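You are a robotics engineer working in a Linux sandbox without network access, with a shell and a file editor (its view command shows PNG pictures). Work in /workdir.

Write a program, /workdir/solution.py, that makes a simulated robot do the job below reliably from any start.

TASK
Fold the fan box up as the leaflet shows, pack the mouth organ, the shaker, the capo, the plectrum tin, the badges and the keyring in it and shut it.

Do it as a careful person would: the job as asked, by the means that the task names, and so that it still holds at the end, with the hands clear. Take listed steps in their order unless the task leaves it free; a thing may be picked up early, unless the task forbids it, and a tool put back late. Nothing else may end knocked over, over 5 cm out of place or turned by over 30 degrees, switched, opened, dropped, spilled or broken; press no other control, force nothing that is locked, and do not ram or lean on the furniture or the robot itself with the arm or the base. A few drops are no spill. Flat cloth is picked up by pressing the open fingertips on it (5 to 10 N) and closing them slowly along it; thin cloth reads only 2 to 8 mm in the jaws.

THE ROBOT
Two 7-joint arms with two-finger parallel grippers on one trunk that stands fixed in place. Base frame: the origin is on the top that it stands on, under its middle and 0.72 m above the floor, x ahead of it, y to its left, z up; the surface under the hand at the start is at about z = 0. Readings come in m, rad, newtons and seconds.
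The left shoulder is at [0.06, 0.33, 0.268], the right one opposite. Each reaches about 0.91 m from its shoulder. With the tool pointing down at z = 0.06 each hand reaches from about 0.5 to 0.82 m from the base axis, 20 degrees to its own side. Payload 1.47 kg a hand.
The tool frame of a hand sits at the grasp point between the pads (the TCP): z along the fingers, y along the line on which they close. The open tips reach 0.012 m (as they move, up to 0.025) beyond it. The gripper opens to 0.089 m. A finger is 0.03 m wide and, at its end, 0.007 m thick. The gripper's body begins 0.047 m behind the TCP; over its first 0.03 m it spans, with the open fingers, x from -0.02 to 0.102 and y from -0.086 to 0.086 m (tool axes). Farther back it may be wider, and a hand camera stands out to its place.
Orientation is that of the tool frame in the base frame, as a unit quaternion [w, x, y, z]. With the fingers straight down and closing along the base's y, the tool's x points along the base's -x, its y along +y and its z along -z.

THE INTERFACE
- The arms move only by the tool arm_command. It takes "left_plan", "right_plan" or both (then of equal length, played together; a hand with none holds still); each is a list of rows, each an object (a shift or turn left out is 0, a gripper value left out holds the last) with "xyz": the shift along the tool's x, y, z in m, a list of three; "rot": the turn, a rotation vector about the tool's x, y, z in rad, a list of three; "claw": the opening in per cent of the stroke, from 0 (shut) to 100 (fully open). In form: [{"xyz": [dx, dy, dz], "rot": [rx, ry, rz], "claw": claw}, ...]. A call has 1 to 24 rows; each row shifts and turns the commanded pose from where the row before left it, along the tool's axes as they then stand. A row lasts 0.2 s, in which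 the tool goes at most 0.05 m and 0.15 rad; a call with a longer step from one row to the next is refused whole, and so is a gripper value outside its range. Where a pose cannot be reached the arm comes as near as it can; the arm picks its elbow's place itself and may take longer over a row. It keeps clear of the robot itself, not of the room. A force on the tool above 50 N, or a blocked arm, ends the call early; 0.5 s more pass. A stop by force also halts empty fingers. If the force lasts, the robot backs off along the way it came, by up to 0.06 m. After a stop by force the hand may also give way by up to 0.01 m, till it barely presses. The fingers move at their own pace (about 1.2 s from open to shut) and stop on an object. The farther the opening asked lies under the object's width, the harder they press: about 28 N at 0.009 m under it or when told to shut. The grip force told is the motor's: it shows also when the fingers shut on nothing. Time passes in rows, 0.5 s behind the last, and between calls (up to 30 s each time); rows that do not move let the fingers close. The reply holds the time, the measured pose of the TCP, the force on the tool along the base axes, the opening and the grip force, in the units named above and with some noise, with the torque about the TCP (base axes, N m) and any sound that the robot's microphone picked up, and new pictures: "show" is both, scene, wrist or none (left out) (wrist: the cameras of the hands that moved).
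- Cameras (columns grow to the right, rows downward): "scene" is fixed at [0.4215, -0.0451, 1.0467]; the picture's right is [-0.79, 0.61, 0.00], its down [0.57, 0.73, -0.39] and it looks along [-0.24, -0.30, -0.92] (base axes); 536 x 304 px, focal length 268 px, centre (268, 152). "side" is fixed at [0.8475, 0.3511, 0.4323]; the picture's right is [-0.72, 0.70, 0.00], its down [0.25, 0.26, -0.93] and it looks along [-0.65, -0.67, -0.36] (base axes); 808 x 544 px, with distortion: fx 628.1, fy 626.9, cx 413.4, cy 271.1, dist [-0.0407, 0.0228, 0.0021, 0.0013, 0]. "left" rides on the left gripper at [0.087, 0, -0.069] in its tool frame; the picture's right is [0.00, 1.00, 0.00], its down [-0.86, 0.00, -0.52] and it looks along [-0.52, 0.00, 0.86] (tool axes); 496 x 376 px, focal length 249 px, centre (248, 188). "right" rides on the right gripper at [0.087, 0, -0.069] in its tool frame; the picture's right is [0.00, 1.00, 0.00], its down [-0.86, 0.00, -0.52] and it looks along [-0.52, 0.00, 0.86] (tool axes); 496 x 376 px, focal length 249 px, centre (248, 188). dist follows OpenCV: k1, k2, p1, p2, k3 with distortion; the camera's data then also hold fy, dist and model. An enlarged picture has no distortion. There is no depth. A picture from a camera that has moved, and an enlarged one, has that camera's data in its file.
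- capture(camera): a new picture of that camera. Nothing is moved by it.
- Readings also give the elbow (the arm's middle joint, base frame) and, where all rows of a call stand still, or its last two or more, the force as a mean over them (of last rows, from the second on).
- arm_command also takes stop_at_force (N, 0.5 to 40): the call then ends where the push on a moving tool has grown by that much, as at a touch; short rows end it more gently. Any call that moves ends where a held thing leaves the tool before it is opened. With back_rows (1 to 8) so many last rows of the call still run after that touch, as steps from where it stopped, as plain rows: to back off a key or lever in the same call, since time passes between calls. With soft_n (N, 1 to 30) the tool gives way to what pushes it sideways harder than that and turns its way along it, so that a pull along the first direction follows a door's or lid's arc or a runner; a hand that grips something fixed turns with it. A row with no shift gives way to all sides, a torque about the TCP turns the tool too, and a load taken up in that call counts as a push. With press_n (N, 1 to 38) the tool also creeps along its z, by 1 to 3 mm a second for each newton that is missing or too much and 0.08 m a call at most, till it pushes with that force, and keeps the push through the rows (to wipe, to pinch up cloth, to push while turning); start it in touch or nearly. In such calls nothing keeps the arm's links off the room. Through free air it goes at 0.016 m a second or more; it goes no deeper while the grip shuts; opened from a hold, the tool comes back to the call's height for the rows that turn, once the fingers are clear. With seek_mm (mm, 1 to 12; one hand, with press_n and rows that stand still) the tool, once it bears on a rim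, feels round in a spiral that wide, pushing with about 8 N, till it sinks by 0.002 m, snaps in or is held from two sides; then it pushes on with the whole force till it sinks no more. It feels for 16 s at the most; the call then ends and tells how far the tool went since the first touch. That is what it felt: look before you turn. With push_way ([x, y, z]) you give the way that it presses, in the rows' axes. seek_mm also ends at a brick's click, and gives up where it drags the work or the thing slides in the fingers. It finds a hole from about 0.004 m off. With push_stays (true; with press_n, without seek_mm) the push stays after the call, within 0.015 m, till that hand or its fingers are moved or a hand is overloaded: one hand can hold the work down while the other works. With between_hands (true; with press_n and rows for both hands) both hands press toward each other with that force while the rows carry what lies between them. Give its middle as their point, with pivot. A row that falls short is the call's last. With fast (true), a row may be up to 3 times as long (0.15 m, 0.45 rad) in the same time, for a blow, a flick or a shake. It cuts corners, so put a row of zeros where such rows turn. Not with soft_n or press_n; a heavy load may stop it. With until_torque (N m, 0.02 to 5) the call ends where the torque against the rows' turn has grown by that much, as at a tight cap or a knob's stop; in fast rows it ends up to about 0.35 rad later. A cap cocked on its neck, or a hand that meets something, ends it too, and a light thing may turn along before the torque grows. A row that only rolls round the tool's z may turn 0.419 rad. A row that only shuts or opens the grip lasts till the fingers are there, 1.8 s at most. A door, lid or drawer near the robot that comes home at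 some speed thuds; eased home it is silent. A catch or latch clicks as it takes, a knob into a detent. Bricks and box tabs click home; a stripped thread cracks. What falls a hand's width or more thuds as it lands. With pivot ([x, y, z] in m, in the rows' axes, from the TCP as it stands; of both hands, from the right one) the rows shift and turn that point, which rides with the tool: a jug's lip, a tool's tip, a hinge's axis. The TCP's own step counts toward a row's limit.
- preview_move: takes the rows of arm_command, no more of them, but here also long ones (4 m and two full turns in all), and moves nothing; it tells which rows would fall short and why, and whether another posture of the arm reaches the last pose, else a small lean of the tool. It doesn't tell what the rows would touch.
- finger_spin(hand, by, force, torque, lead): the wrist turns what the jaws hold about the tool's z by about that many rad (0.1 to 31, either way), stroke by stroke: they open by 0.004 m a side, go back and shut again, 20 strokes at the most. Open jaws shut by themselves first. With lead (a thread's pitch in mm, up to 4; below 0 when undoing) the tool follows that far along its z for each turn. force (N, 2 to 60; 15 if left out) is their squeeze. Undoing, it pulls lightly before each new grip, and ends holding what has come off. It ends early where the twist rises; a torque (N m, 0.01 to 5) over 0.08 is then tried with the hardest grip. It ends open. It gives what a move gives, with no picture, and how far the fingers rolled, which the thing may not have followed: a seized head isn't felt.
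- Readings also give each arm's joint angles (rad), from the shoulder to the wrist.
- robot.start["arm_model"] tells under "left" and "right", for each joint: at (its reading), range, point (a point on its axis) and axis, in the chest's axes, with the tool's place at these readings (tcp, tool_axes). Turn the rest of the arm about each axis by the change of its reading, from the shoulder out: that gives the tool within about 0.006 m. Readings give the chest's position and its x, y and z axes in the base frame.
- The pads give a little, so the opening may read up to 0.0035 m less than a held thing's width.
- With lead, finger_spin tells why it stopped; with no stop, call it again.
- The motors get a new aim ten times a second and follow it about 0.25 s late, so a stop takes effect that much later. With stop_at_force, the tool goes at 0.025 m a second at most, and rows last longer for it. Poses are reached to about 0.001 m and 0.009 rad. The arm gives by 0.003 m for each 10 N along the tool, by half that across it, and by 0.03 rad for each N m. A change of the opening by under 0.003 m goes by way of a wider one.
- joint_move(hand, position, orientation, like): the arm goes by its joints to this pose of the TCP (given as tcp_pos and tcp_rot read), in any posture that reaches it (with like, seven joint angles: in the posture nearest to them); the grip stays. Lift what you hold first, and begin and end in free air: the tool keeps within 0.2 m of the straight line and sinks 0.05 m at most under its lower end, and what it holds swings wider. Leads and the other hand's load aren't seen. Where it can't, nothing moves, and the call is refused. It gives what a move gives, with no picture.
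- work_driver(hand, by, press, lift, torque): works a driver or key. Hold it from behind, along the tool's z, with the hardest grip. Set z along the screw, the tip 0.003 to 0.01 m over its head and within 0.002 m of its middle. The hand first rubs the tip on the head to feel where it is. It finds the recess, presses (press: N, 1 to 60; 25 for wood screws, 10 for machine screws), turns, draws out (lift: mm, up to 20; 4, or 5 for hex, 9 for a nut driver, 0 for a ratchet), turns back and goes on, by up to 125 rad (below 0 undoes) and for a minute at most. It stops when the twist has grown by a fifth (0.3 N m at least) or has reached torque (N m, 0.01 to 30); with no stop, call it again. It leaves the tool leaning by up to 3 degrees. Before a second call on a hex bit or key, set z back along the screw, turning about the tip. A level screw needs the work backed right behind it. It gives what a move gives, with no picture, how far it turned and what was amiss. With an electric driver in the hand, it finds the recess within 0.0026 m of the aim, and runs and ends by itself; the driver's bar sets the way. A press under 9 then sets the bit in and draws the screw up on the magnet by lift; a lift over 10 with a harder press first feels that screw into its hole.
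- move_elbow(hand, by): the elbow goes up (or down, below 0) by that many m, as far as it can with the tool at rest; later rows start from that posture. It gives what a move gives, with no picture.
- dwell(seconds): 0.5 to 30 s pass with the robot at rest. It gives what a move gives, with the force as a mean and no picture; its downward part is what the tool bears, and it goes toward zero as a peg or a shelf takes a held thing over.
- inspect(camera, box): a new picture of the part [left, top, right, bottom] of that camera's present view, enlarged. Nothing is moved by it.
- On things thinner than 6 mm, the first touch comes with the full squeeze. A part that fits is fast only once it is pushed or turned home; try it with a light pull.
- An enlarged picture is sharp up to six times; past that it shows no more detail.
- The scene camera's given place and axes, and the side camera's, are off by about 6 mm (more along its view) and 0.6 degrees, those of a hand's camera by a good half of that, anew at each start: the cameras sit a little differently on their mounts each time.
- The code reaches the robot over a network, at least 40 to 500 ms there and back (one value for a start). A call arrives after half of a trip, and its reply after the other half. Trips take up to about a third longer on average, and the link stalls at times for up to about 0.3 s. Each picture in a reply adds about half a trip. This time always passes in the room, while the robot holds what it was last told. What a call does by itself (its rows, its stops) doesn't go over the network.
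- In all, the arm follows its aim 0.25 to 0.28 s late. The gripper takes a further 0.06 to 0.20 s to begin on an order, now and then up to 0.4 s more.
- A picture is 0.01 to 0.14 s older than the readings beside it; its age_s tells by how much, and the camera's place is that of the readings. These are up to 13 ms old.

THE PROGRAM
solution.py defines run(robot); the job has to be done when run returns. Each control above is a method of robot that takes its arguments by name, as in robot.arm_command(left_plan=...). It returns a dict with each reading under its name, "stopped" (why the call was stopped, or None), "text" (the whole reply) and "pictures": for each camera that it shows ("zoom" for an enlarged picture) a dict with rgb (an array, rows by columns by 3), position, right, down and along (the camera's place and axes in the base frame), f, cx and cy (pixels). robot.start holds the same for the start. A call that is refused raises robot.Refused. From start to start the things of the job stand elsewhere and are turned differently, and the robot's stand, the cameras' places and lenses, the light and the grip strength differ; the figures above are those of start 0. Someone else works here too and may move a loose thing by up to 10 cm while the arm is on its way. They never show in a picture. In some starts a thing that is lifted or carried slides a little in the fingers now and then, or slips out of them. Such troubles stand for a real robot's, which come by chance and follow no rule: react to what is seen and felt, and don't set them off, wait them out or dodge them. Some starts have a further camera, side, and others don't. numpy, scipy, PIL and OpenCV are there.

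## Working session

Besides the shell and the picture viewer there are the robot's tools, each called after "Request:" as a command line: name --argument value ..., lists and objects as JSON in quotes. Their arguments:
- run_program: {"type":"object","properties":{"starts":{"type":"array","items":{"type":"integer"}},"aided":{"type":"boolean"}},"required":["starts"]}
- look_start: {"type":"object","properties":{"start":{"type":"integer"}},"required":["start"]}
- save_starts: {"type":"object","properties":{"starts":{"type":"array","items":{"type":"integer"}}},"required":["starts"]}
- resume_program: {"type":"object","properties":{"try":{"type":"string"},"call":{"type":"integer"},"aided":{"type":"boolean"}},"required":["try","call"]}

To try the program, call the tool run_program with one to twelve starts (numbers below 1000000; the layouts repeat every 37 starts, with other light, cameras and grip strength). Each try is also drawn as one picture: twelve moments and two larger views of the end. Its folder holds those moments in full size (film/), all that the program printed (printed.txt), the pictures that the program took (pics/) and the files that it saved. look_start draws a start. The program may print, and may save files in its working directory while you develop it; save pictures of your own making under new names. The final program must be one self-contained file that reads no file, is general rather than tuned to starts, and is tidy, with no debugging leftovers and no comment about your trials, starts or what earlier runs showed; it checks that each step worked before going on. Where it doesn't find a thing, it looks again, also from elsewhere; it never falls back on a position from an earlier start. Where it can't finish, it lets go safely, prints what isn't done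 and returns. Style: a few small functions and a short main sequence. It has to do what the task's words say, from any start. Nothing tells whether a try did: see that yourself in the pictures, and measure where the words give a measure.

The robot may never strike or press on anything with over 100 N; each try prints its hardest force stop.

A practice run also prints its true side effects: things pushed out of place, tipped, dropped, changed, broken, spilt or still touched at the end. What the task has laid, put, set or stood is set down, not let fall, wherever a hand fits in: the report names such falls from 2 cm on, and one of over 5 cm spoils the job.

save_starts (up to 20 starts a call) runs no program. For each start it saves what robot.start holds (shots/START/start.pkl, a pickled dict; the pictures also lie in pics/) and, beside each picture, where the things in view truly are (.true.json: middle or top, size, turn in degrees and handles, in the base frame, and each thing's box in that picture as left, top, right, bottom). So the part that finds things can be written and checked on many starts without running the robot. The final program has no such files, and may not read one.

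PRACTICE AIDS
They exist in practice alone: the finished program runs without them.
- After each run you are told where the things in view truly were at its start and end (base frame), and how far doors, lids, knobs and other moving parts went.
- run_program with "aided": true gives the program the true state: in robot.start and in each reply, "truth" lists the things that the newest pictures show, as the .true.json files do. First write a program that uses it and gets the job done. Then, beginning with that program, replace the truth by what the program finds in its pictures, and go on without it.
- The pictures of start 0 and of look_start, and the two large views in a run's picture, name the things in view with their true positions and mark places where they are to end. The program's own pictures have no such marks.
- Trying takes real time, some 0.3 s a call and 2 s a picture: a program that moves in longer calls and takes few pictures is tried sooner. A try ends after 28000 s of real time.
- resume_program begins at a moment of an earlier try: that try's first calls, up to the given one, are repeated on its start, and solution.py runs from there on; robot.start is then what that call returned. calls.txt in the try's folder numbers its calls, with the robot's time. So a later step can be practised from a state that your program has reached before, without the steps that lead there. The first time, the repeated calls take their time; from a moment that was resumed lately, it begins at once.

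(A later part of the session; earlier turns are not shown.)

View /workdir/runs/075_start59/film.png

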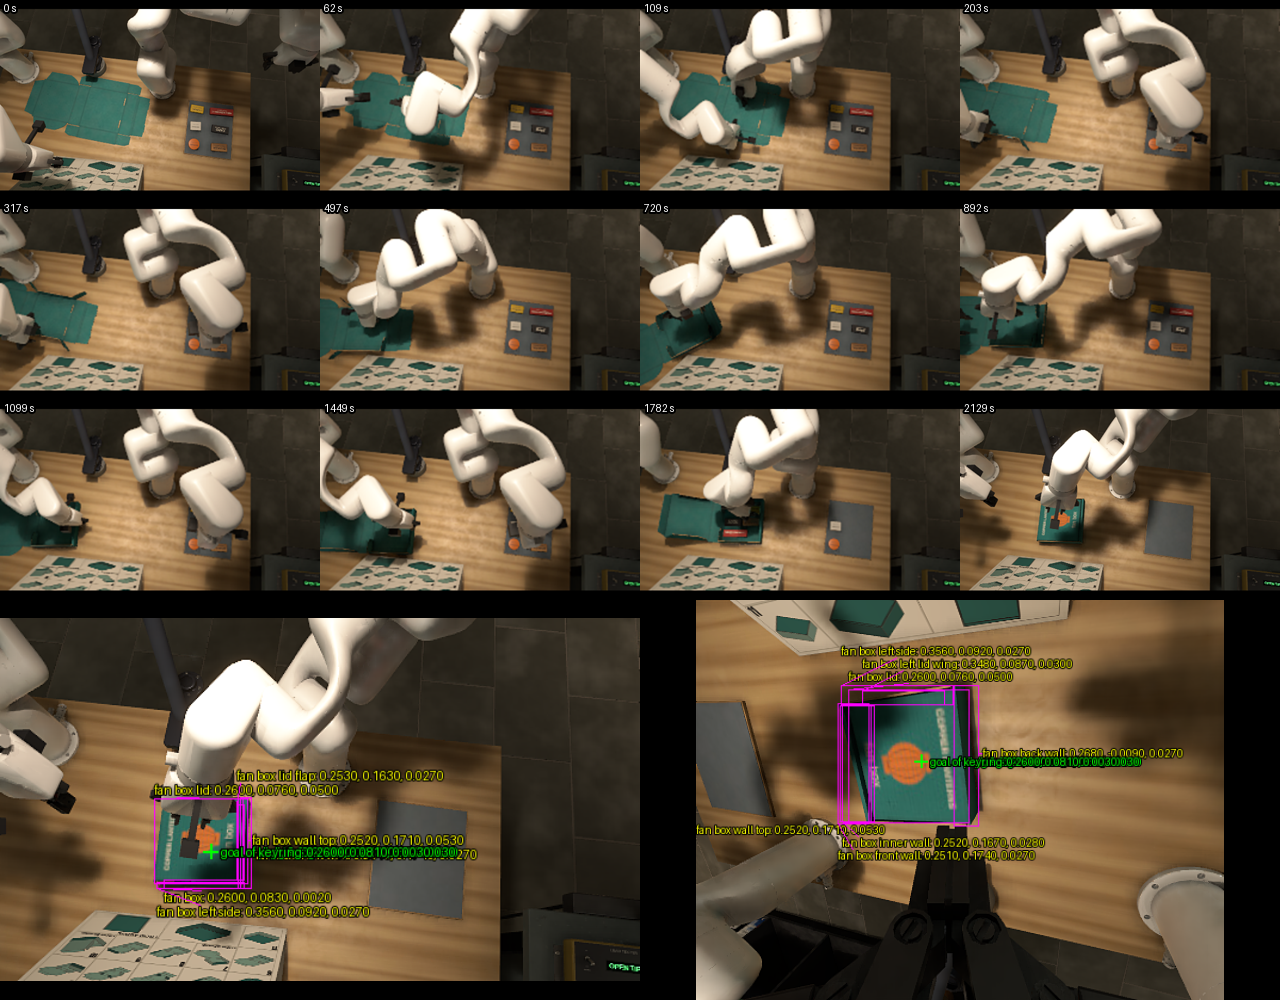

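```bash
cd /workdir && cat dev/pack.py dev/main.py
```

```text
# ---------------------------------------------------------------- packing

CLEARLY, FAINTLY = 0.62, 0.4


def in_box(bench, point):
    return (abs(bench.box.local(point)[:2]) < 0.095).all()


def bottom_at(bench, point):
    """The height of what a thing at this point lies on."""
    on_card = cdist([point[:2]], bench.box.points()[:, :2]).min() < 0.012
    return BOARD[2] if bench.desk.depth(bench.desk.board, point) > 0 else CARD * on_card


def spot(bench, view, item, near, reach, least):
    """Notes where the view shows the item, if it fits at least so well; returns the score and the place.
    An item that has not been set down in the box may have fallen on top of the others."""
    bottoms = [bottom_at(bench, near)] + [0.021] * bool(in_box(bench, near) and bench.laid and item not in bench.laid)
    score, place = max((find_item(view, bench.desk, item, near, reach, bottom) for bottom in bottoms), key=lambda sighting: sighting[0])
    if score > least:
        bench.places[item] = place
    return score, place


def seek(bench, item):
    """Looks for the item where it was let go, on the board, in the box and round them till it is seen clearly; else takes the best sighting."""
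    board, box, sightings = bench.desk.middle_of_board, bench.box.c, []
    last = bench.let_go.get(item, board)
    likely = [box if item in bench.laid else last, board, box, (board + box) / 2, (board + last) / 2]
    for target in likely + [board + 0.1 * X, board - 0.1 * Y, board + 0.1 * Y, bench.box.point(0.2 * Y), last + 0.1 * X]:
        view = bench.view_from_above(target, bench.arms.height + 0.08)
        sightings.append({one: spot(bench, view, one, target, 0.2, CLEARLY) for one in ITEMS if one not in bench.places}[item])
        if item in bench.places:
            break
    score, place = max(sightings, key=lambda sighting: sighting[0])
    if score < FAINTLY:
        raise Trouble('the %s is not to be seen' % item.name)
    bench.places[item] = place
    return place


def slot_of(item, frame, flip=0):
    return Frame(*frame.point([*item.slot[:2], 0])[:2], frame.yaw + item.slot[2] + flip)


def is_packed(bench, item):
    """Whether the item has been set down and lies in its slot, out of the way of the lid's wings and flap."""
    place = bench.places.get(item) or seek(bench, item)
    middle = bench.box.local(place.c)[:2]
    extent = abs(turn(Z, place.yaw - bench.box.yaw)[:2, :2]) @ (np.array(item.size[:2]) / 2 - item.corner) + item.corner
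    return item in bench.laid and np.linalg.norm(middle - item.slot[:2]) < 0.014 and (abs(middle - (0, 0.004)) + extent < (0.081, 0.086)).all()


def aloft(pose, more=0.0):
    """The pose straight above, at the height at which an item is carried over the walls."""
    return Pose(np.r_[pose.p[:2], 0.105 + more], pose.R, pose.o)


def fits_in(pose, upright):
    """Whether the hand, with its fingers, gets to the pose and away again without touching this upright card."""
    fingers = [(x, y * (pose.o / 2 + 0.006), tip(pose.o) - z) for x in (-0.01, 0.01) for y in (-1, 1) for z in np.arange(0.005, 0.06, 0.01)]
    return (gap(pose.p + np.array(fingers) @ pose.R.T, 0.007, upright, 0.002) > 0
            and all(clears(one, upright) for one in (pose, aloft(pose), lifted(pose, 0.09), lifted(pose, 0.15))))


def opened(bench, take):
    return take._replace(o=min(take.o + (0.01 if in_box(bench, take.p) else 0.018), OPEN))


def item_grips(item, far):
    """For each way of holding the item: the grip, upright and leaning to both sides, and the item with the slot it goes to.
    An item that lies far off may be taken by its ends; it is then set down beside its slot, to be taken anew."""
    length, width, _ = item.size
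    spans = [(shift * (length - 0.02), 0, width, item) for shift in ((0, -0.35, 0.35) if length > width else (0,))]
    spans += [(0, 90, length, item._replace(slot=(0.05, 0, 90)))] * bool(far and width < length < 0.076)
    return [([Frame(0, 0, across).pose(tips_at(np.array([shift, 0, 0.004]), leaning(camera, slant, lean), span)) for lean in (0, -10, 10)], shift, goal)
            for shift, across, span, goal in spans for camera in (1, -1) for slant in (0, -12, 12, -22, 22, -32, 32) + (-42, 42) * bool(far)]


def pack_ways(bench, item, frame):
    """Pairs of poses at which the item is taken and set down, and what speaks against each."""
    place, ways, costs = bench.places[item], [], []
    upright, bottom = frame.point(bench.box.local([p for p in bench.box.points() if p[2] > 0.01])), bottom_at(bench, place.c)
    if in_box(bench, place.c):
        place = Frame(*frame.point(bench.box.local(place.c))[:2], place.yaw + frame.yaw - bench.box.yaw)
    for grips, shift, goal in item_grips(item, min(np.linalg.norm(place.c - arm.foot) for arm in bench.planner.arms.values()) > 0.74):
        puts = [slot_of(goal, frame, flip).pose(moved(grips[0], CARD * Z)) for flip in (0, 180) if grips[0].R[2, 0] > -0.45]
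        blocked = [not fits_in(put, upright) for put in puts]
        for turned, grip in product((0, 45, 90, 135) if item.size[0] == item.size[1] else (0,), grips):
            take = Frame(*place.c[:2], place.yaw + turned).pose(moved(grip, bottom * Z))
            cost = 0.08 * tilt(grips[0]) + 0.5 * abs(shift) + 0.1 * abs(grip.R[2, 1]) + 0.04 * (goal != item) + bench.doubt(take)
            ways += [(take, put) for put in puts]
            costs += list(np.add(blocked, cost + 0.1 * (not fits_in(opened(bench, take), upright))))
    return ways, np.array(costs)


def carry_arc(bench, hand, postures, o):
    """Poses on the way through the postures: higher where the item tilts, and drawn toward the arm's foot
    till a slipping item would land on the desk."""
    arm, arcs = bench.planner.arms[hand], []
    p, R = arm.forward(postures)[:2]
    dips, bow = 0.09 * np.linalg.norm(R[:, 2] - R[0, 2], axis=1), sin(np.linspace(0, 180, len(p)))[:, None]
    for pull in (0, 0.15, 0.3, 0.45):
        arc = [aloft(Pose(point, turned, None), dip) for point, turned, dip in zip(p + pull * bow * (arm.foot - p), R, dips)]
        q, room = arm.solve(np.array([pose.p for pose in arc]), R, postures, 8)
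        if not pull or np.minimum(room, bench.planner.clearance(hand, q, np.full(len(q), o))[0])[1:-1].min() > ROOM:
            arcs.append((bench.desk.depth(bench.desk.top, [pose.p for pose in arc]).clip(0, 0.06).mean() - 0.005 * pull, arc[1:-1]))
    return max(arcs, key=lambda a: a[0])[1]


def plan_pack(item, bench, frame):
    """The plan for taking the item, and the arc on which it is carried to the box."""
    if item not in bench.places:
        return Plan(None, None, None, 1.0), None
    planner, (ways, costs), best = bench.planner, pack_ways(bench, item, frame), []
    things, lid = planner.things, [[*frame.point(p), 0.01] for p in bench.box.local(bench.box.points()[::3]) if p[2] > 0.06]
    planner.things, o = np.vstack([bench.desk.sheet_balls, *lid]), item.size[1] + 0.016
    paths = [[[one._replace(o=one.o + 0.016) for one in (aloft(pose), pose, lifted(pose, bench.arms.height))] for pose in poses] for poses in zip(*ways)]
    for hand in HANDS:
        (first, taking, *_), (last, putting, *_) = (planner.rate(hand, some) for some in paths)
        postures = np.linspace(first, last, 11)
        carrying = planner.clearance(hand, postures.reshape(-1, 7), np.full(postures.size // 7, o))[0].reshape(11, -1).min(0)
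        room = np.min([taking, putting, carrying], 0) - (costs >= 1)
        score = planner.worth(room) - costs - 0.001 * abs(last - first)[:, 6]
        best.append((score.max(), Plan(hand, score.argmax(), first[score.argmax()], room[score.argmax()]), postures[:, score.argmax()]))
    _, plan, postures = max(best, key=lambda b: b[0])
    arc, planner.things = carry_arc(bench, plan.hand, postures, o), things
    return plan, arc


def make_sure(bench, item, hand, take):
    """Corrects the grip by a look from close above; only a little along the view, where the item's end may pass for more of its top."""
    before, along = bench.places[item], unit(take.R[:, 0] * [1, 1, 0])
    score, place = spot(bench, bench.picture(hand), item, before.c, 0.05, 1)
    if score < FAINTLY or np.linalg.norm(place.c - before.c) > 0.024:
        raise Trouble('the %s has been moved' % item.name)
    off = (place.c - before.c) @ along
    middle = place.c - along * (off - np.clip(off, -0.003, 0.003))
    return Frame(*middle[:2], (place.yaw - before.yaw + 90) % 180 - 90).pose(moved(take, -before.c))


def take_up(bench, item, plan):
    """Grips the item; returns the poses at which it is taken and is to be set down."""
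    arms, hand, (take, put) = bench.arms, plan.hand, pack_ways(bench, item, bench.box)[0][plan.index]
    arms.park(other_hand(hand))
    bench.tried.append(take)
    arms.over(plan, take._replace(o=OPEN))
    arms.go(hand, lifted(take)._replace(o=None))
    take = make_sure(bench, item, hand, take)
    astride = opened(bench, take)
    bench.laid.discard(item)
    arms.grip(hand, astride.o)
    arms.go(hand, lifted(astride, take.p[2] + (0.06 if in_box(bench, take.p) else 0.03)))
    if arms.move(hand, astride, stop_at_force=6):
        arms.shift(hand, 0.002 * Z)
    if arms.aim[hand].p[2] > take.p[2] + 0.024 or abs(arms.grip(hand, 0) - take.o) > 0.007:
        arms.grip(hand, astride.o)
        raise Trouble('the fingers missed the %s' % item.name)
    return take, put


def set_down(arms, hand, pose):
    """Lowers the held item till it bears on something; tells whether that is at the pose's height."""
    why = arms.move(hand, moved(pose, -0.002 * Z), carrying=True, stop_at_force=4)
    if 'left the tool' in (why or '') or arms.pose(hand).o < 0.012:
        raise Trouble('an item has slipped from the %s hand' % hand)
    return arms.pose(hand).p[2] < pose.p[2] + 0.012


def pack(item, bench):
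    """Carries the item to its slot; if the box has been moved or the slot is taken, it is brought back."""
    arms, (plan, arc) = bench.arms, plan_pack(item, bench, bench.box)
    hand, (take, put) = plan.hand, (pose._replace(o=None) for pose in take_up(bench, item, plan))
    way = [aloft(take), *arc, aloft(put)]
    try:
        arms.go(hand, way, carrying=True)
        if agreement([bench.picture(hand)], bench.box, 8) < 0.5 or not set_down(arms, hand, put):
            arms.go(hand, way[::-1], carrying=True)
            set_down(arms, hand, take)
            raise Trouble('the slot for the %s is not free' % item.name)
    finally:
        bench.let_go[item] = arms.pose(hand).p * [1, 1, 0]
        arms.grip(hand, max(arms.pose(hand).o, item.size[1] - 0.002) + 0.008)
    bench.laid.add(item)
    arms.rise(hand)
    view = bench.picture(hand)
    box = fit([view], bench.box, reaches=(8, 4, 2))
    if agreement([view], box) < 0.6:
        raise Trouble('the box has been moved')
    bench.know(box)
    bench.places = {}
    for one in bench.laid:
        spot(bench, view, one, slot_of(one, box).c, 0.02, 0.5)


# ---------------------------------------------------------------- the job

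def fold(name, job, act, least, choices=None):
    """The step that is done once the named panel stands at the least angle."""
    return Step(name, name, lambda bench, frame: bench.plan(job, frame), lambda bench: act(bench, job, name),
                lambda bench: bench.box[name] > least, choices or [angles(name, 0, 130)])


def flap(name, width, along, inside, least):
    ears = [ear for ear, panel in PANELS.items() if panel.parent == name]
    choices = [crossed(angles(name, 0, 130), [dict.fromkeys(ears, angle) for angle in (0, -20, -40)[:len(ears) + 1]])]
    return fold(name, scoop_job(name, width, along, inside, round_crease(0, 96, width - 0.008)), scoop, least, choices)


def ear_choices(name):
    return [crossed(angles(name, -50, 110, 8), angles(PANELS[name].parent, 74, 94, 10))]


def once_more(name, job, act, least):
    """The step in which a panel that has sprung back a little is pressed again."""
    return fold(name, job, act, least)._replace(done=lambda bench: name in bench.pressed and bench.box[name] > least)


def before(following, step):
    """The step, with little room at places where its raised panel would bar the box's way to the following one."""
    def plan(bench, frame):
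        (work, hold), ahead = step.plan(bench, frame), copy(bench)
        ahead.box = bench.box.at(frame).folded({step.panel: 45})
        barred = work.room > 0.005 and ahead.station([following], 30, 0.045, 0.005)[0] < 0.005
        return work._replace(room=0.004 + work.room / 20) if barred else work, hold
    return step._replace(plan=plan)


def stages():
    """The steps in the leaflet's order; within a stage the order is free. The gifts are gone through again before the lid."""
    def both(panel):
        return ['right ' + panel, 'left ' + panel]
    rolls = [{'rim': rim, 'inner wall': inner} for rim, inner in ((0, 0), (15, 0), (50, 0), (45, 60), (85, 95))]
    fronts = [crossed(angles('front wall', 0, 96), rolls)]
    lids = crossed(angles('back wall', 0, 90, 10), crossed(angles('lid', 0, 90, 10), [{'flap': 45}]))
    backs = [lids + [{'back wall': 89, 'lid': 92, 'flap': angle} for angle in (60, 88)], angles('flap', 20, 110)]
    front = scoop_job('front wall', 0.1055, (0,), (0.15, 0.2), round_crease(0, 96, 0.098, 0.078), 0.085, 48)
    packing = [Step(item.name, 'floor', partial(plan_pack, item), partial(pack, item), partial(is_packed, item=item), None) for item in ITEMS]
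    back = fold('back wall', back_job(), raise_back, 0, backs)._replace(done=lambda bench: bench.box['back wall'] + bench.box['lid'] > 27)
    ways = tuck_ways(), swing_ways()
    return [[flap(name, 0.051, (-0.05, 0, 0.05), (0.115, 0.14), 80) for name in both('side')],
            *([fold(name, ear_job(name), fold_ear, 68, ear_choices(name)) for name in both(ear)] for ear in ('front ear', 'back ear')),
            [fold('front wall', front, partial(scoop, newtons=14), 28, fronts)],
            [fold('inner wall', curl_job(), curl, 0, fronts)._replace(done=lambda bench: bench.box['rim'] + bench.box['inner wall'] > 33)],
            [once_more(name, square_job(name), square, 80) for name in both('side')],
            [fold('front wall', lock_job(), lock, 0, fronts)._replace(
                name='tabs', done=lambda bench: bench.box.rolled() and bench.arms.heard.count('click') >= 2)],
            [once_more(name, ear_job(name, 65, 166, (0.01, 0.04), np.vstack([RIM, standing(LOCKED)])), press_ear, 80) for name in both('back ear')],
            [before(back, flap(name, 0.0425, (-0.014, 0.016, 0.046), (0.085, 0.115), 86)) for name in both('wing')],
            [before(back, flap('flap', 0.0425, (-0.03, 0, 0.03), (0.115, 0.14), 28))],
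            [back],
            *([step] for step in packing),
            packing,
            [Step('lid', 'floor', partial(plan_shut, *ways), partial(shut, *ways),
                  lambda bench: 'lid' in bench.pressed and bench.box['back wall'] + bench.box['lid'] > 170, backs)]]


def work_through(bench, stage, later):
    """Does a step of the stage, or makes room for one, and looks at what came of it, till all are done.
    With every slide that has been made for a step, less room will do."""
    trouble, unseen, slides = 'the card does not stay', None, 0
    for _ in range(8 + 4 * len(stage)):
        try:
            if unseen is not None:
                bench.look(unseen)
            rooms = sorted(((step.plan(bench, bench.box)[0].room, step) for step in stage if not step.done(bench)), key=lambda r: -r[0])
            if not rooms:
                return
            (room, step), unseen = rooms[0], ()
            room *= bench.leeway(bench.box)[0] > -0.01
            enough, slides = max(0.01 * 0.6 ** slides, LEAST_ROOM), slides + 1
            if room > enough or not bench.make_room([step for _, step in rooms] + later, room):
                unseen, slides = step.choices, 0
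                step.act(bench)
        except Trouble as error:
            trouble, unseen = error, unseen or ()
            for hand in HANDS:
                with suppress(Trouble):
                    bench.arms.park(hand)
    raise Trouble(trouble)


def run(robot):
    bench, todo = Bench(robot), stages()
    try:
        bench.survey()
        while todo:
            work_through(bench, todo[0], sum(todo[1:], []))
            todo.pop(0)
    except Trouble as trouble:
        print('Stopped, because %s. Not done: %s.' % (trouble, ', '.join(dict.fromkeys(step.name for step in sum(todo, [])))))
    for hand in HANDS:
        with suppress(Trouble):
            bench.arms.rise(hand)
```

```bash
cd /workdir && for s in 57 59 60 62; do echo == $s; grep -B7 -A1 TROUBLE runs/075_start$s/log.txt | grep -v "station \[" | cut -c1-170; done; echo == 63; grep -B8 -A3 TROUBLE runs/075_start63/log.txt | cut -c1-200; sed -n 55,70p runs/075_start63/moves.txt | cut -c1-260
```

```text
== 57
t1324 n677   box (0.2838, -0.0789, 183.3) agree 0.94  fw=90 rim=85 iw=95 flap=49 rs=90 rfe=90 rbe=89 rw=103 ls=90 lfe=90 lbe=89 lw=101
t1324 n677   plan right 4 1 room 0.027
t1327 n679     check 5 0.90
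t1332 n682     check 10 0.83
t1346 n692     check 5 0.87
t1351 n695     check 10 0.85
t1364 n699       right hand out of reach, approached as far as the arm can: row 15 (row 15: the arm would meet the other arm; short by 0.006 m and 0.017 rad)
t1364 n699 TROUBLE the right hand was stopped (fell short)
t1368 n701     route left 2
--
t1688 n827     item keyring 0.93 (0.1745, 0.6425, 63.0)  
t1703 n834     over 0.90
t1706 n835       stopped ['left_plan'] stopped in row 3 (left hand): the force on the tool changed by as much as was asked; the commanded pose now lies on the row's line,
t1706 n835     set down False 0.0285
t1713 n837     over 0.90
t1717 n838       stopped ['left_plan'] stopped in row 3 (left hand): the force on the tool changed by as much as was asked; the commanded pose now lies on the row's line,
t1717 n838     set down True 0.0018
t1717 n838 TROUBLE the slot for the keyring is not free
t1728 n845   box (0.2056, 0.1622, 173.9) agree 0.94  fw=90 rim=85 iw=95 bw=17 lid=14 flap=40 rs=90 rfe=90 rbe=86 rw=104 ls=90 lfe=90 lbe=88 lw=100
== 59
t1458 n662   box (0.3200, -0.0388, 185.4) agree 0.92  fw=90 rim=85 iw=95 flap=50 rs=90 rfe=90 rbe=88 rw=106 ls=90 lfe=90 lbe=91 lw=100
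t1458 n662   plan right 4 21 room 0.034
t1462 n664     check 5 0.93
t1469 n667     check 10 0.72
t1485 n676     check 5 0.88
t1492 n679     check 10 0.89
t1506 n683       right hand out of reach, approached as far as the arm can: row 15 (row 15: the arm would meet the other arm; short by 0.009 m and 0.017 rad)
t1506 n683 TROUBLE the right hand was stopped (fell short)
t1525 n692   box (0.3185, -0.0370, 185.3) agree 0.95  fw=90 rim=85 iw=95 bw=21 lid=11 flap=45 rs=90 rfe=90 rbe=87 rw=108 ls=90 lfe=90 lbe=89 lw=100
--
t1792 n787     item badges 0.83 (0.3160, 0.4975, 0.0)  
t1792 n787     item keyring 0.94 (0.2350, 0.4990, 93.0)  
t1792 n787   take badges left 37 room 0.032
t1805 n791     item badges 0.78 (0.3160, 0.4975, 0.0)  
t1825 n798     over 0.49
t1829 n799       stopped ['left_plan'] stopped in row 3 (left hand): the force on the tool changed by as much as was asked; the commanded pose now lies on the row's line,
t1829 n799     set down True 0.0012
t1829 n799 TROUBLE the slot for the badges is not free
t1840 n806   box (0.2597, 0.0829, 185.3) agree 0.94  fw=90 rim=85 iw=95 bw=21 lid=11 flap=44 rs=90 rfe=90 rbe=87 rw=107 ls=90 lfe=90 lbe=90 lw=100
--
t1848 n809     item shaker 0.42 (0.4935, 0.6907, 90.0)  
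t1848 n809     item capo 0.25 (0.2370, 0.5137, 93.0)  
t1848 n809     item plectrum tin 0.22 (0.1545, 0.3067, 39.0)  
t1848 n809     item badges 0.72 (0.3150, 0.4957, 0.0)  
t1848 n809     item keyring 0.91 (0.2355, 0.4987, 93.0)  
t1848 n809   take badges left 144 room 0.033
t1868 n814     item badges 0.77 (0.3150, 0.4972, 0.0)  
t1878 n819 TROUBLE the fingers missed the badges
t1888 n825   box (0.2599, 0.0830, 185.2) agree 0.95  fw=90 rim=85 iw=95 bw=21 lid=11 flap=44 rs=90 rfe=90 rbe=87 rw=107 ls=90 lfe=90 lbe=91 lw=100
--
t1896 n828     item badges 0.76 (0.3015, 0.5887, 0.0)  
t1896 n828     item keyring 0.92 (0.2355, 0.4987, 93.0)  
t1896 n828   take badges left 37 room 0.017
t1914 n833     item badges 0.85 (0.3030, 0.5887, 0.0)  
t1940 n842     over 0.49
t1944 n843       stopped ['left_plan'] stopped in row 3 (left hand): the force on the tool changed by as much as was asked; the commanded pose now lies on the row's line,
t1944 n843     set down True 0.0002
t1944 n843 TROUBLE the slot for the badges is not free
t1955 n850   box (0.2594, 0.0827, 185.3) agree 0.94  fw=90 rim=85 iw=95 bw=21 lid=11 flap=45 rs=90 rfe=90 rbe=88 rw=107 ls=90 lfe=90 lbe=91 lw=100
== 60
t 777 n373     route right 2
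t 777 n373     route right 2
t 784 n377   box (0.2801, 0.1614, 122.6) agree 0.81  fw=35 rim=42 rs=89 rfe=85 rbe=81 ls=92 lfe=86 lbe=80
t 784 n377   plan left 4 26 room 0.030
t 792 n380     check 5 0.90
t 798 n383     check 10 0.69
t 811 n390     check 5 0.65
t 817 n393 TROUBLE the box has been moved
t 824 n396     route right 2
--
t1417 n668   box (0.3583, 0.0806, -46.2) agree 0.91  fw=90 rim=85 iw=95 flap=46 rs=90 rfe=90 rbe=88 rw=98 ls=90 lfe=90 lbe=84 lw=103
t1417 n668   plan left 0 16 room 0.022
t1425 n670     check 5 0.94
t1431 n673     check 10 0.93
t1446 n681     check 5 0.92
t1451 n684     check 10 0.84
t1464 n688       left hand out of reach, approached as far as the arm can: row 16 (row 16: the arm would meet the other arm; short by 0.008 m and 0.017 rad)
t1464 n688 TROUBLE the left hand was stopped (fell short)
t1468 n690       left hand out of reach, approached as far as the arm can: row 1 (row 1: the arm would meet the other arm; short by 0.017 m and 0.0 rad)
--
t1496 n701     item badges 0.84 (0.8230, 0.0625, 0.0)  
t1496 n701     item keyring 0.84 (0.7555, 0.1030, 63.0)  
t1496 n701   take mouth organ left 108 room 0.011
t1511 n706     item mouth organ 0.82 (0.7390, 0.2380, 63.0)  
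t1529 n713     over 0.14
t1533 n714       stopped ['left_plan'] stopped in row 3 (left hand): the force on the tool changed by as much as was asked; the commanded pose now lies on the row's line,
t1533 n714     set down True -0.0013
t1533 n714 TROUBLE the slot for the mouth organ is not free
t1548 n721   box (0.3419, 0.0891, -33.6) agree 0.84  fw=90 rim=85 iw=95 bw=18 lid=14 flap=39 rs=90 rfe=90 rbe=88 rw=99 ls=90 lfe=90 lbe=85 lw=105
== 62
t1242 n653     item shaker 0.68 (0.4344, 0.0434, 120.0)  
t1242 n653     item plectrum tin 0.85 (0.4806, 0.0673, 120.0)  
t1242 n653 STAGE ['badges'] real 1595
t1245 n655     item badges 0.84 (0.1795, -0.1295, 0.0)  
t1245 n655     item keyring 0.88 (0.2590, -0.1220, 99.0)  
t1245 n655   take badges left 211 room 0.039
t1257 n661     item badges 0.68 (0.1795, -0.1265, 0.0)  
t1266 n666 TROUBLE the fingers missed the badges
t1277 n672   box (0.4178, 0.0759, 31.7) agree 0.86  fw=90 rim=85 iw=95 bw=26 lid=17 flap=40 rs=90 rfe=90 rbe=88 rw=100 ls=90 lfe=90 lbe=84 lw=104
== 63
t 103 n 43   plan left 1 15 room 0.020
t 110 n 46     check 5 0.93
t 116 n 49     check 10 0.91
t 130 n 56     route left 2
t 136 n 60     check 5 0.90
t 142 n 63     check 10 0.85
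t 150 n 66     edge 0.0 [-18.03  -1.15   8.12]
t 151 n 67       stopped ['left_plan'] stopped in row 2 (right hand): the force on the tool passed its limit at 50 N (the readings are from after the stop); the commanded pose is now the measured one
t 151 n 67 TROUBLE the left hand was stopped (stopped in row 2 (right hand): the force on the tool passed its limit at 50 N (the readings are from after the stop); the commanded pose is now the measur
t 153 n 68     route left 2
t 169 n 76   box (0.3046, 0.1874, 0.6) agree 0.97  
t 169 n 76   plan left 0 8 room 0.019
n72 t164 joint r l p[0.3299 0.4801 0.3595] F[-0.5 -0.7  0.5] o0.0507 | r p[ 0.33   -0.4799  0.3602] F[ 0.1 -0.1  1. ] o0.0000
n73 t166 joint l l p[0.3073 0.3559 0.254 ] F[-0.4 -0.2 -1. ] o0.0507 | r p[ 0.33   -0.4798  0.3602] F[ 0.1 -0.2 -0.7] o0.0000
n74 t169 joint r l p[0.3072 0.356  0.254 ] F[-0.3 -0.5  0.3] o0.0507 | r p[0.3065 0.143  0.2542] F[ 0.8 -0.6  1. ] o0.0000
n77 t174 joint r l p[0.3073 0.356  0.254 ] F[ 0.3 -0.3  0. ] o0.0507 | r p[0.3752 0.0654 0.1892] F[-0.4  0.3  0.4] o0.0000
n78 t177 joint r l p[0.3072 0.356  0.254 ] F[ 0.1 -1.3 -0.5] o0.0507 | r p[0.2058 0.136  0.1504] F[-0.4  0.8 -0.1] o0.0000
n80 t179 arm_c ['r2'] l p[0.3073 0.3559 0.254 ] F[-0.8  0.4 -0.4] o0.0507 | r p[0.23   0.1371 0.1107] F[0.  0.7 1. ] o0.0000
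n81 t183 arm_c ['r3'] l p[0.3073 0.356  0.254 ] F[ 0.5  0.1 -0.7] o0.0507 | r p[0.2675 0.1369 0.0392] F[-1.1  0.1  0.7] o0.0000
n83 t185 arm_c ['r4'] l p[0.3073 0.356  0.254 ] F[-0.02  0.07 -0.16] o0.0507 | r p[0.2688 0.1373 0.0384] F[ 0.07  0.15 -0.03] o0.0000
n84 t188 arm_c ['r9'] l p[0.3072 0.356  0.254 ] F[-0.08 -0.05 -0.31] o0.0507 | r p[0.2748 0.1363 0.0311] F[-1.75 -1.63  9.01] o0.0000
n85 t190 arm_c ['r4'] l p[0.3072 0.3559 0.254 ] F[0.16 0.15 0.04] o0.0507 | r p[0.275  0.1364 0.031 ] F[-4.33 -3.31 13.74] o0.0000
n86 t192 arm_c ['r4'] l p[0.3072 0.3559 0.2541] F[0.39 0.24 0.23] o0.0507 | r p[0.2758 0.1368 0.0313] F[-5.68 -2.97 16.88] o0.0000
n87 t193 arm_c ['r4'] l p[0.3072 0.3559 0.2541] F[ 0.01  0.04 -0.07] o0.0507 | r p[0.2759 0.1369 0.0312] F[-7.02 -5.3  23.7 ] o0.0000
n88 t195 arm_c ['r3'] l p[0.3072 0.3559 0.2541] F[ 0.33 -0.07 -0.18] o0.0507 | r p[0.276  0.1369 0.0312] F[-8.1  -6.17 26.89] o0.0000
n89 t196 arm_c ['r3'] l p[0.3072 0.3559 0.2541] F[ 0.19 -0.14  0.02] o0.0507 | r p[0.276  0.1368 0.0312] F[-6.29 -3.65 25.5 ] o0.0000
n90 t198 arm_c ['r3'] l p[0.3072 0.3559 0.2541] F[-0.55  0.01 -0.06] o0.0507 | r p[0.276  0.1368 0.0311] F[-6.84 -3.71 28.76] o0.0000
n91 t202 joint l l p[0.4519 0.1385 0.15  ] F[ 1.  -0.4  0.6] o0.0507 | r p[0.2762 0.1368 0.0312] F[-6.4 -3.8 28. ] o0.0000
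```

```bash
cd /workdir && sed -n 36,52p runs/075_start63/moves.txt | cut -c1-200; grep -h "  over " runs/07[45]_start*/log.txt runs/069*/log.txt | awk '{print $NF}' | sort -n | head -20 | tr '\n' ' '; echo; grep -n -B3 "passed its limit" runs/074_start3[26]/log.txt | cut -c1-200; cat dev/fold.py
```

```text
n51 t121 arm_c ['r9'] l p[0.3258 0.3298 0.2541] F[ 0.14 -0.18  0.16] o0.0003 | r p[0.3585 0.1371 0.0314] F[2.87 1.32 8.64] o0.0000
n52 t123 arm_c ['r4'] l p[0.3258 0.3297 0.2541] F[-0.05 -0.27 -0.09] o0.0003 | r p[0.3583 0.1371 0.0313] F[ 3.68 -0.74 12.  ] o0.0000
n53 t125 arm_c ['r4'] l p[0.3258 0.3297 0.2541] F[-0.18 -0.32  0.04] o0.0003 | r p[0.3582 0.1371 0.0312] F[ 3.57 -3.2  17.74] o0.0000
n54 t126 arm_c ['r4'] l p[0.3258 0.3297 0.2542] F[ 0.07 -0.03 -0.12] o0.0003 | r p[0.3581 0.1371 0.0311] F[ 3.71 -4.22 21.26] o0.0000
n55 t128 arm_c ['r4'] l p[0.3257 0.3297 0.2542] F[-0.05  0.14  0.09] o0.0003 | r p[0.358  0.1371 0.0311] F[ 2.92 -4.78 26.32] o0.0000
n56 t130 arm_c ['r3'] l p[0.3258 0.3297 0.2542] F[0.21 0.04 0.22] o0.0003 | r p[0.3579 0.137  0.0309] F[ 3.98 -3.16 27.21] o0.0000
n57 t132 joint l l p[0.1754 0.2351 0.1211] F[ 0.3 -0.2  0.3] o0.0003 | r p[0.3579 0.137  0.0309] F[ 4.5 -3.9 27.7] o0.0000
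n58 t134 joint l l p[0.1555 0.07   0.15  ] F[ 0.2 -0.7  0.3] o0.0003 | r p[0.3579 0.137  0.0309] F[ 5.1 -2.4 26.7] o0.0000
n59 t136 arm_c ['l1'] l p[0.1554 0.0702 0.1502] F[-0.1  -0.02  0.08] o0.0499 | r p[0.3578 0.1371 0.0309] F[ 4.26 -2.89 27.49] o0.0000
n61 t138 arm_c ['l2'] l p[0.1612 0.09   0.1108] F[-0.5  0.2  0.1] o0.0499 | r p[0.3578 0.1371 0.0309] F[ 4.1 -3.1 27.9] o0.0000
n62 t142 arm_c ['l3'] l p[0.169  0.1266 0.0354] F[0.4 0.6 0.4] o0.0499 | r p[0.3578 0.1371 0.0309] F[ 4.5 -2.6 27.8] o0.0000
n64 t144 arm_c ['l4'] l p[0.1689 0.1258 0.0358] F[-0.07 -0.22 -0.01] o0.0499 | r p[0.3577 0.1371 0.0309] F[ 4.29 -2.47 27.45] o0.0000
n65 t147 arm_c ['l7'] l p[0.1677 0.1243 0.0288] F[-1.25  4.09 10.15] o0.0508 | r p[0.3577 0.1372 0.0309] F[ 4.   -2.45 27.5 ] o0.0000
n66 t150 arm_c ['l7'] l p[0.1802 0.1224 0.0282] F[-18.03  -1.15   8.12] o0.0550 | r p[0.3578 0.1372 0.0309] F[ 4.38 -2.66 27.02] o0.0000
n67 t151 arm_c ['l7'] l p[0.1801 0.122  0.0292] F[0.4 0.8 1.2] o0.0507 | r p[0.3582 0.1368 0.0314] F[-0.7 -0.5  2.1] o0.0000
n68 t153 arm_c ['l4'] l p[0.1707 0.0667 0.1498] F[0.1 0.  0.3] o0.0507 | r p[0.3583 0.1371 0.0314] F[-1.2 -0.8  0.4] o0.0000
n69 t154 joint l l p[0.1541 0.1944 0.1309] F[0.3 0.  0.4] o0.0507 | r p[0.3584 0.1372 0.0315] F[ 0.8 -0.8  1.3] o0.0000
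0.14 0.49 0.49 0.55 0.56 0.57 0.57 0.57 0.59 0.59 0.61 0.62 0.63 0.64 0.65 0.66 0.67 0.68 0.69 0.70 
runs/074_start32/log.txt-3-t  70 n 28   station ['right side', 'left side', 'right front ear'] 0.023 (0.3200, 0.1600, 2.4) real 73
runs/074_start32/log.txt-4-t  75 n 31     check 5 0.93
runs/074_start32/log.txt-5-t  81 n 34     check 10 0.87
runs/074_start32/log.txt:6:t  93 n 40       stopped ['left_plan'] stopped in row 15 (left hand): the force on the tool passed its limit at 50 N (the readings are from after the stop); the commanded po
runs/074_start32/log.txt:7:t  93 n 40 TROUBLE the left hand was stopped (stopped in row 15 (left hand): the force on the tool passed its limit at 50 N (the readings are from after the stop); the comma
--
runs/074_start36/log.txt-7-t  92 n 45     check 5 0.80
runs/074_start36/log.txt-8-t  97 n 48     check 10 0.87
runs/074_start36/log.txt-9-t 106 n 53     edge 0.0059 [-15.92  -1.79   6.67]
runs/074_start36/log.txt:10:t 107 n 54       stopped ['right_plan'] stopped in row 3 (left hand): the force on the tool passed its limit at 50 N (the readings are from after the stop); the commanded p
runs/074_start36/log.txt:11:t 107 n 54 TROUBLE the right hand was stopped (stopped in row 3 (left hand): the force on the tool passed its limit at 50 N (the readings are from after the stop); the comm


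# ---------------------------------------------------------------- folding

RIM = np.array([[sx * 0.092, y, 0.048] for sx in (1, -1) for y in np.arange(-0.14, 0.141, 0.02)]
               + [[sx * 0.0925, y, 0.04] for sx in (1, -1) for y in np.arange(0.18, 0.31, 0.02)]
               + [[sx * x, sy * 0.088, 0.047] for sx in (1, -1) for sy in (1, -1) for x in (0.045, 0.065, 0.085)])


def standing(folds):
    """Points of the card that stand off the desk when it is folded so."""
    points = Box(0, 0, 0).folded(folds).points()
    return points[points[:, 2] > 0.025]


def clears(pose, upright):
    """Whether the hand, but for its fingertips, stays off these points of upright card."""
    return gap(pose.p + HAND[2:, :3] @ pose.R.T, HAND[2:, 3], upright, 0.003) > 0


def holds(points, away, upright=RIM):
    """Poses of shut fingertips on the card at the points, leaning roughly away from the work."""
    leans = [(away, 12), (away, 30)] + [(turn(Z, a) @ away, 30) for a in (-90, -45, 45, 90)]
    poses = [tips_at(np.r_[point[:2], CARD], down(turn(Z, a) @ X, *lean))
             for point in points for a in (0, 90, 180, 270) for lean in leans]
    return [pose for pose in poses if clears(pose, upright)]


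def hold_and_reach(bench, job, push=-14 * Z):
    """One hand holds the card down; the other comes to the start of its way, which is returned.
    Should the step have to be done again, another way and another hold are preferred."""
    arms, box, (work, hold) = bench.arms, bench.box, bench.plan(job, bench.box)
    way = [[box.pose(pose) for pose in stroke] for stroke in job.ways[work.index]]
    job.costs[work.index] += 0.004
    if hold:
        job.costs[:, hold.index] += 0.004
        pose = box.pose(job.holds[hold.index])
        bench.approach(hold, lifted(pose, 0.04))
        arms.press(hold.hand, pose, box.R @ push)
    else:
        arms.park(other_hand(work.hand))
    bench.approach(work, way[0][0], other_holds=bool(hold))
    return work.hand, way


def round_crease(first, last, r, last_r=None, out=0.0, z=0.0):
    """Pairs of distance out from a crease and height, on an arc round it."""
    return [(r * cos(a) + out, r * sin(a) + z) for r, a in zip(np.linspace(r, last_r or r, 9), np.linspace(first, last, 9))]


def scoop_job(name, width, along, inside, bend, o=0.05, first=32):
    """A pad meets the edge of a flat panel, lifts it by friction and bends it upright. Then the shut
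    fingertips lay it over and take it down by its free edge."""
    hinge, out = PANELS[name].hinge, PANELS[name].out
    lift = [((width - 0.008) * cos(a), (width - 0.008) * sin(a)) for a in range(0, first + 1, 8)]
    sweep = [(width + 0.011, 0.025)] + round_crease(70, 128, width - 0.011, out=0.009, z=0.001)
    sweep += [(width * cos(a) + 0.004, width * sin(a) - 0.0005) for a in (131, 141, 152, 163)]

    def way(start, R):
        strokes = [[tips_at(start + out * d + Z * z, R, o, out) for d, z in stroke]
                   for stroke in ([(width + 0.009, 0.006), (width + 0.009, 0)], lift, bend)]
        return strokes + [[tips_at(start + out * d + Z * z, R) for d, z in sweep]] * name.endswith(('side', 'wing'))
    side = np.cross(Z, out)
    starts = [hinge + abs(side) * s for s in along]
    ways = [way(start, turn(out, slant) @ down(camera * side, out, 6)) for start in starts for camera in (1, -1) for slant in (0, -25, 25)]
    poses = [holds([start - out * d for d in inside], -out) for start in starts]
    in_line = np.equal.outer(np.arange(len(ways)) // 6, [k for k, some in enumerate(poses) for _ in some])
    slanted = np.arange(len(ways))[:, None] % 3 > 0
    return Job(ways, sum(poses, []), ~in_line + 0.006 * slanted)


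def push_edge(bench, hand, start, pose, inward, newtons):
    """Sets the pad on the desk and pushes it against the card's edge; returns how far past the pose it had to go."""
    arms, on_desk = bench.arms, bench.desk.depth(bench.desk.top, lower_tip(start)) > 0
    idle, extra = arms.force(hand), 0.0
    for sink in (0.0022, 0.0033, 0.0044) if on_desk else (0.0005,):
        arms.go(hand, moved(start, -sink * Z), step=0.002, rest=2)
        if (arms.force(hand) - idle)[2] > 2:
            break
    sink += 0.0002 * newtons * max(0, inward @ arms.to_shoulder(hand))
    for _ in range(4):
        arms.go(hand, moved(pose, inward * extra - sink * Z), step=0.004, rest=2)
        missing = newtons + (arms.force(hand) - idle) @ inward
        if missing < 2:
            break
        extra += min(missing / 1500, 0.005)
    return extra if missing < newtons / 2 else None


def lift_edge(bench, hand, hover, desk, lift, inward, newtons):
    """A first short lift leaves the edge off the desk, so that the pad can then take it from lower down."""
    arms = bench.arms
    for more in (0, 1, 3, 5):
        arms.settle(hand, hover)
        idle = arms.force(hand)
        extra = push_edge(bench, hand, desk, lift[0], inward, newtons + more)
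        if extra is None:
            arms.shift(hand, 0.01 * Z)
            continue
        arms.go(hand, [moved(pose, inward * extra) for pose in lift[1:]], step=0.008, rest=2)
        lifting = (idle - arms.force(hand)) @ inward > 1.5
        arms.go(hand, [moved(lift[-1], -0.03 * inward), moved(hover, 0.02 * Z - 0.005 * inward)])
        if lifting:
            return extra
    raise Trouble('the pad slips off the edge of the card')


def lay_over(arms, hand, sweep, out):
    """Card springs back by half, so the panel is bent as far as it goes."""
    arms.go(hand, [lifted(arms.aim[hand], 0.09), lifted(sweep[0], 0.09)._replace(o=None)])
    arms.shut(hand)
    arms.go(hand, sweep[:-4])
    arms.follow(hand, sweep[-4:], out)
    for _ in range(4):
        if arms.force(hand)[2] < 16:
            arms.shift(hand, -0.003 * Z + 0.001 * arms.to_shoulder(hand), step=0.003, rest=2)
    arms.go(hand, moved(sweep[-4], 0.03 * Z - 0.01 * out), step=0.012)


def scoop(bench, job, name, newtons=17):
    arms, angle, out = bench.arms, bench.box[name], PANELS[name].out
    hand, ((hover, desk), lift, bend, *sweep) = hold_and_reach(bench, job, newtons * (0.35 * out - 1.8 * Z))
    inward = bench.box.R @ -out
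    if angle < 38 or not sweep:
        extra = lift_edge(bench, hand, hover, desk, lift, inward, newtons) if angle < 8 else 0.004
        arms.go(hand, hover)
        arms.go(hand, [desk, moved(bend[0], inward * extra / 2)], step=0.005)
        arms.go(hand, [moved(pose, inward * extra / 2) for pose in bend[1:]], step=0.015, rest=2)
        arms.go(hand, [bend[-2], bend[-3]])
    if sweep:
        lay_over(arms, hand, sweep[0], -inward)
    arms.rise(hand)


def against(point, push, R, off=0.0):
    """Shut fingertips at the back of an upright panel through the point, to be pushed that way."""
    thick = abs(push @ R[:, 0]) * 0.015 + abs(push @ R[:, 1]) * 0.01 + max(0, -push @ R[:, 2]) * (0.052 - point[2])
    return tips_at(point - push * (thick + CARD / 2 + off), R)


def ear_job(name, first=-45, last=165, spots=(0.03, 0.122), upright=RIM):
    """Shut fingertips sweep an upright ear round its crease. They lean away from it or meet it with their narrow
    side, so that they push low down, the side does not lean in and the ear's tip does not dig into the card under it."""
    sx, sy = np.sign(PANELS[name].hinge[:2])

    def behind(angle):
        return sx * X * cos(angle) + sy * Y * sin(angle)

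    def at(R, angle, off=0.0):
        point = np.array([sx * 0.0965, sy * 0.088, np.interp(angle, (40, 96), (0.007, 0.014))]) + 0.04 * behind(angle + 90)
        return against(point, -behind(angle), R, off)
    turns = [down(side * behind(camera), behind(to), lean) for side in (1, -1) for camera, to, lean in ((30, 40, 7), (30, 100, 21), (0, 90, 20))]
    turns += [down(side, *lean) for side in (X, -X, Y, -Y) for lean in ((X, 0), (-sx * X, 20))] * (first > 0)
    ways = [[[at(R, first - 20, 0.006)] + [at(R, angle) for angle in np.linspace(first, last, 20)]] for R in turns]
    points = [(-sx * x, -sy * y) for x in (-0.03, 0.03) for y in spots]
    return Job(ways, holds(points, unit([-0.5 * sx, -sy, 0]), upright), 0.008 * abs(np.array(turns)[:, :1, 1]))


def fold_ear(bench, job, name):
    hand, (sweep,) = hold_and_reach(bench, job, -18 * Z)
    bench.arms.go(hand, sweep[1:-3], stop_at_force=8)
    bench.arms.go(hand, sweep[-3:], stop_at_force=12)
    bench.arms.go(hand, sweep[:-9:-2] + [sweep[8]])
    bench.arms.rise(hand)


def press_ear(bench, job, name):
    fold_ear(bench, job, name)
    bench.pressed.add(name)


def on_creases(start, lengths, angles, s, off):
    """The point s along the last panel and off outside it, in a chain of three creases from the floor's edge at start."""
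    turned = np.cumsum([*angles, -90])
    y, z = np.array([*lengths, s, off]) @ np.column_stack([cos(turned), sin(turned)])
    return np.array([0, start + np.sign(start) * y, CARD / 2 + z])


def on_front(wall, rim, inner, s):
    return on_creases(-0.0915, (0.051, 0.0065), (wall, rim, inner), s, 0)


def on_lid(wall, lid, flap, s, off=0.0):
    return on_creases(0.0915, (0.051, 0.1731), (wall, lid, flap), s, off)


def leaning(camera, slant, lean):
    """Fingers that close along the box's y, slanted toward its side and leaning toward its front."""
    return turn(X, lean) @ turn(Y, slant) @ down(camera * X)


def finger_at(point, side, R, o):
    """The pose with the tip of the finger toward the box's front (side -1) or back (side 1) at the point."""
    return Pose(point - R @ [0, side * np.sign(R[1, 1]) * o / 2, tip(o)], R, o)


def curl_job():
    """The fingers hold the inner wall and half the rim, and take the front wall and the rim through these angles."""
    states = ((42, 17), (36, 45), (30, 70), (26, 90), (24, 105))
    return Job([[[Pose(on_front(wall, rim, 0, tip(CARD) * cos(slant) + 0.014 * abs(sin(slant)) - 0.004), leaning(camera, slant, 90 - wall - rim), 0.07)
                  for wall, rim in states]] for camera in (1, -1) for slant in (0, -20, 20)])


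def curl(bench, job, name):
    hand, (path,) = hold_and_reach(bench, job)
    with bench.arms.pinching(hand, 0.05):
        bench.arms.go(hand, [pose._replace(o=0) for pose in path[1:] + path[-2:0:-1]])
    bench.arms.rise(hand)


def square_job(name):
    return Job([[[moved(grip, -0.008 * Z)] * 2] for grip in wall_grips([name])])


def square(bench, job, name):
    """A pinch leaves the side upright."""
    hand, ((grip, _),) = hold_and_reach(bench, job)
    with bench.arms.pinching(hand, grip.o):
        bench.pressed.add(name)
    bench.arms.rise(hand)


def lock_job():
    """The outer fingertip stands the wall up while the inner one rolls the inner wall over the ears and down.
    The pinch then rocks, so that the inner pad draws the tabs off the floor on their way to the slots."""
    reach = [(0.105, 0.035, 50, 0.05), (0.05, 0.04, 50, 0.05), (0.022, 0.045, 50, 0.05)]
    roll = [(0.004, 0.046 - 0.001 * k, 50 - 10 * k, 0.05 - 0.0036 * k) for k in range(6)]
    roll += [(0.003, z, 0, o) for z, o in ((0.037, 0.028), (0.033, 0.025), (0.028, 0.024), (0.022, 0.024), (0.016, 0.024))]

    def way(camera, slant):
        strokes = [[finger_at(np.array([0, -0.0915 - d, z]), -1, leaning(camera, slant, lean), o) for d, z, lean, o in stroke] for stroke in (reach, roll)]
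        return strokes + [[Pose(np.array([0, -0.0875, 0.035]) - 0.008 * R[:, 2], R, 0.034) for lean in (-17, -4) for R in [leaning(camera, slant, lean)]]]
    return Job([way(camera, slant) for camera in (1, -1) for slant in (0, -12, 12)], holds([(x, y) for x in (-0.03, 0.03) for y in (0.04, 0.115)], Y))


def pinch_home(bench, hand, tilted, upright):
    """Pinches the inner wall home and presses the rim till the tabs click."""
    arms = bench.arms
    arms.go(hand, tilted)
    arms.rise(other_hand(hand))
    arms.go(hand, tilted._replace(o=0.02), rest=2)
    with arms.pinching(hand, upright.o):
        arms.go(hand, Pose(upright.p, upright.R, 0), step=0.0005, rest=2)
    arms.go(hand, lifted(upright, 0.1))
    arms.shut(hand)
    arms.press(hand, Pose(bench.box.point([0, -0.087, 0.055]) - upright.R[:, 2] * tip(0), upright.R, 0), -12 * Z)
    arms.rise(hand)


def lock(bench, job, name):
    arms, (hand, (reach, roll, (tilted, upright))) = bench.arms, hold_and_reach(bench, job)
    if bench.box.rolled():
        arms.go(hand, [lifted(reach[0], 0.12), lifted(upright, 0.1)._replace(o=0.045)])
        arms.go(hand, upright._replace(o=0.045), stop_at_force=8)
    else:
        arms.heard.clear()
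        arms.go(hand, reach)
        arms.follow(hand, roll, bench.box.R @ Y)
    pinch_home(bench, hand, tilted, upright)


def back_job():
    """Held by its flap, the lid has its crease broken and then draws the back wall up."""
    states = [(0, 0, 0), (1, 12, 4), (2, 24, 8), (3, 36, 12), (15, 30, 12), (30, 24, 14), (45, 18, 18), (60, 15, 25),
              (72, 13, 31), (83, 12, 38), (92, 12, 44)]
    paths = [[Pose(on_lid(wall, lid, 90 + lean - wall - lid, 0.042), leaning(camera, slant, lean), 0) for wall, lid, lean in states]
             for camera in (1, -1) for slant in (0, -20, 20)]
    ways = [[[moved(path[0], 0.012 * Y)._replace(o=0.085)], path] for path in paths]
    raised = standing({**LOCKED, 'back wall': 90, 'lid': 18, 'flap': 45, 'right wing': 100, 'left wing': 100})
    return Job(ways, holds([(x, y) for x in (-0.03, 0, 0.03) for y in (-0.02, 0.005, 0.03)], -Y, raised))


def raise_back(bench, job, name):
    arms, (hand, (_, path)) = bench.arms, hold_and_reach(bench, job, -20 * Z)
    arms.go(hand, path[0]._replace(o=0.03), step=0.003)
    arms.height = 0.29
    with arms.pinching(hand, 0.085):
        arms.go(hand, path[1:], step=0.012, rest=2)
        arms.go(hand, path[-2:5:-1], step=0.02)
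    arms.rise(hand)
```

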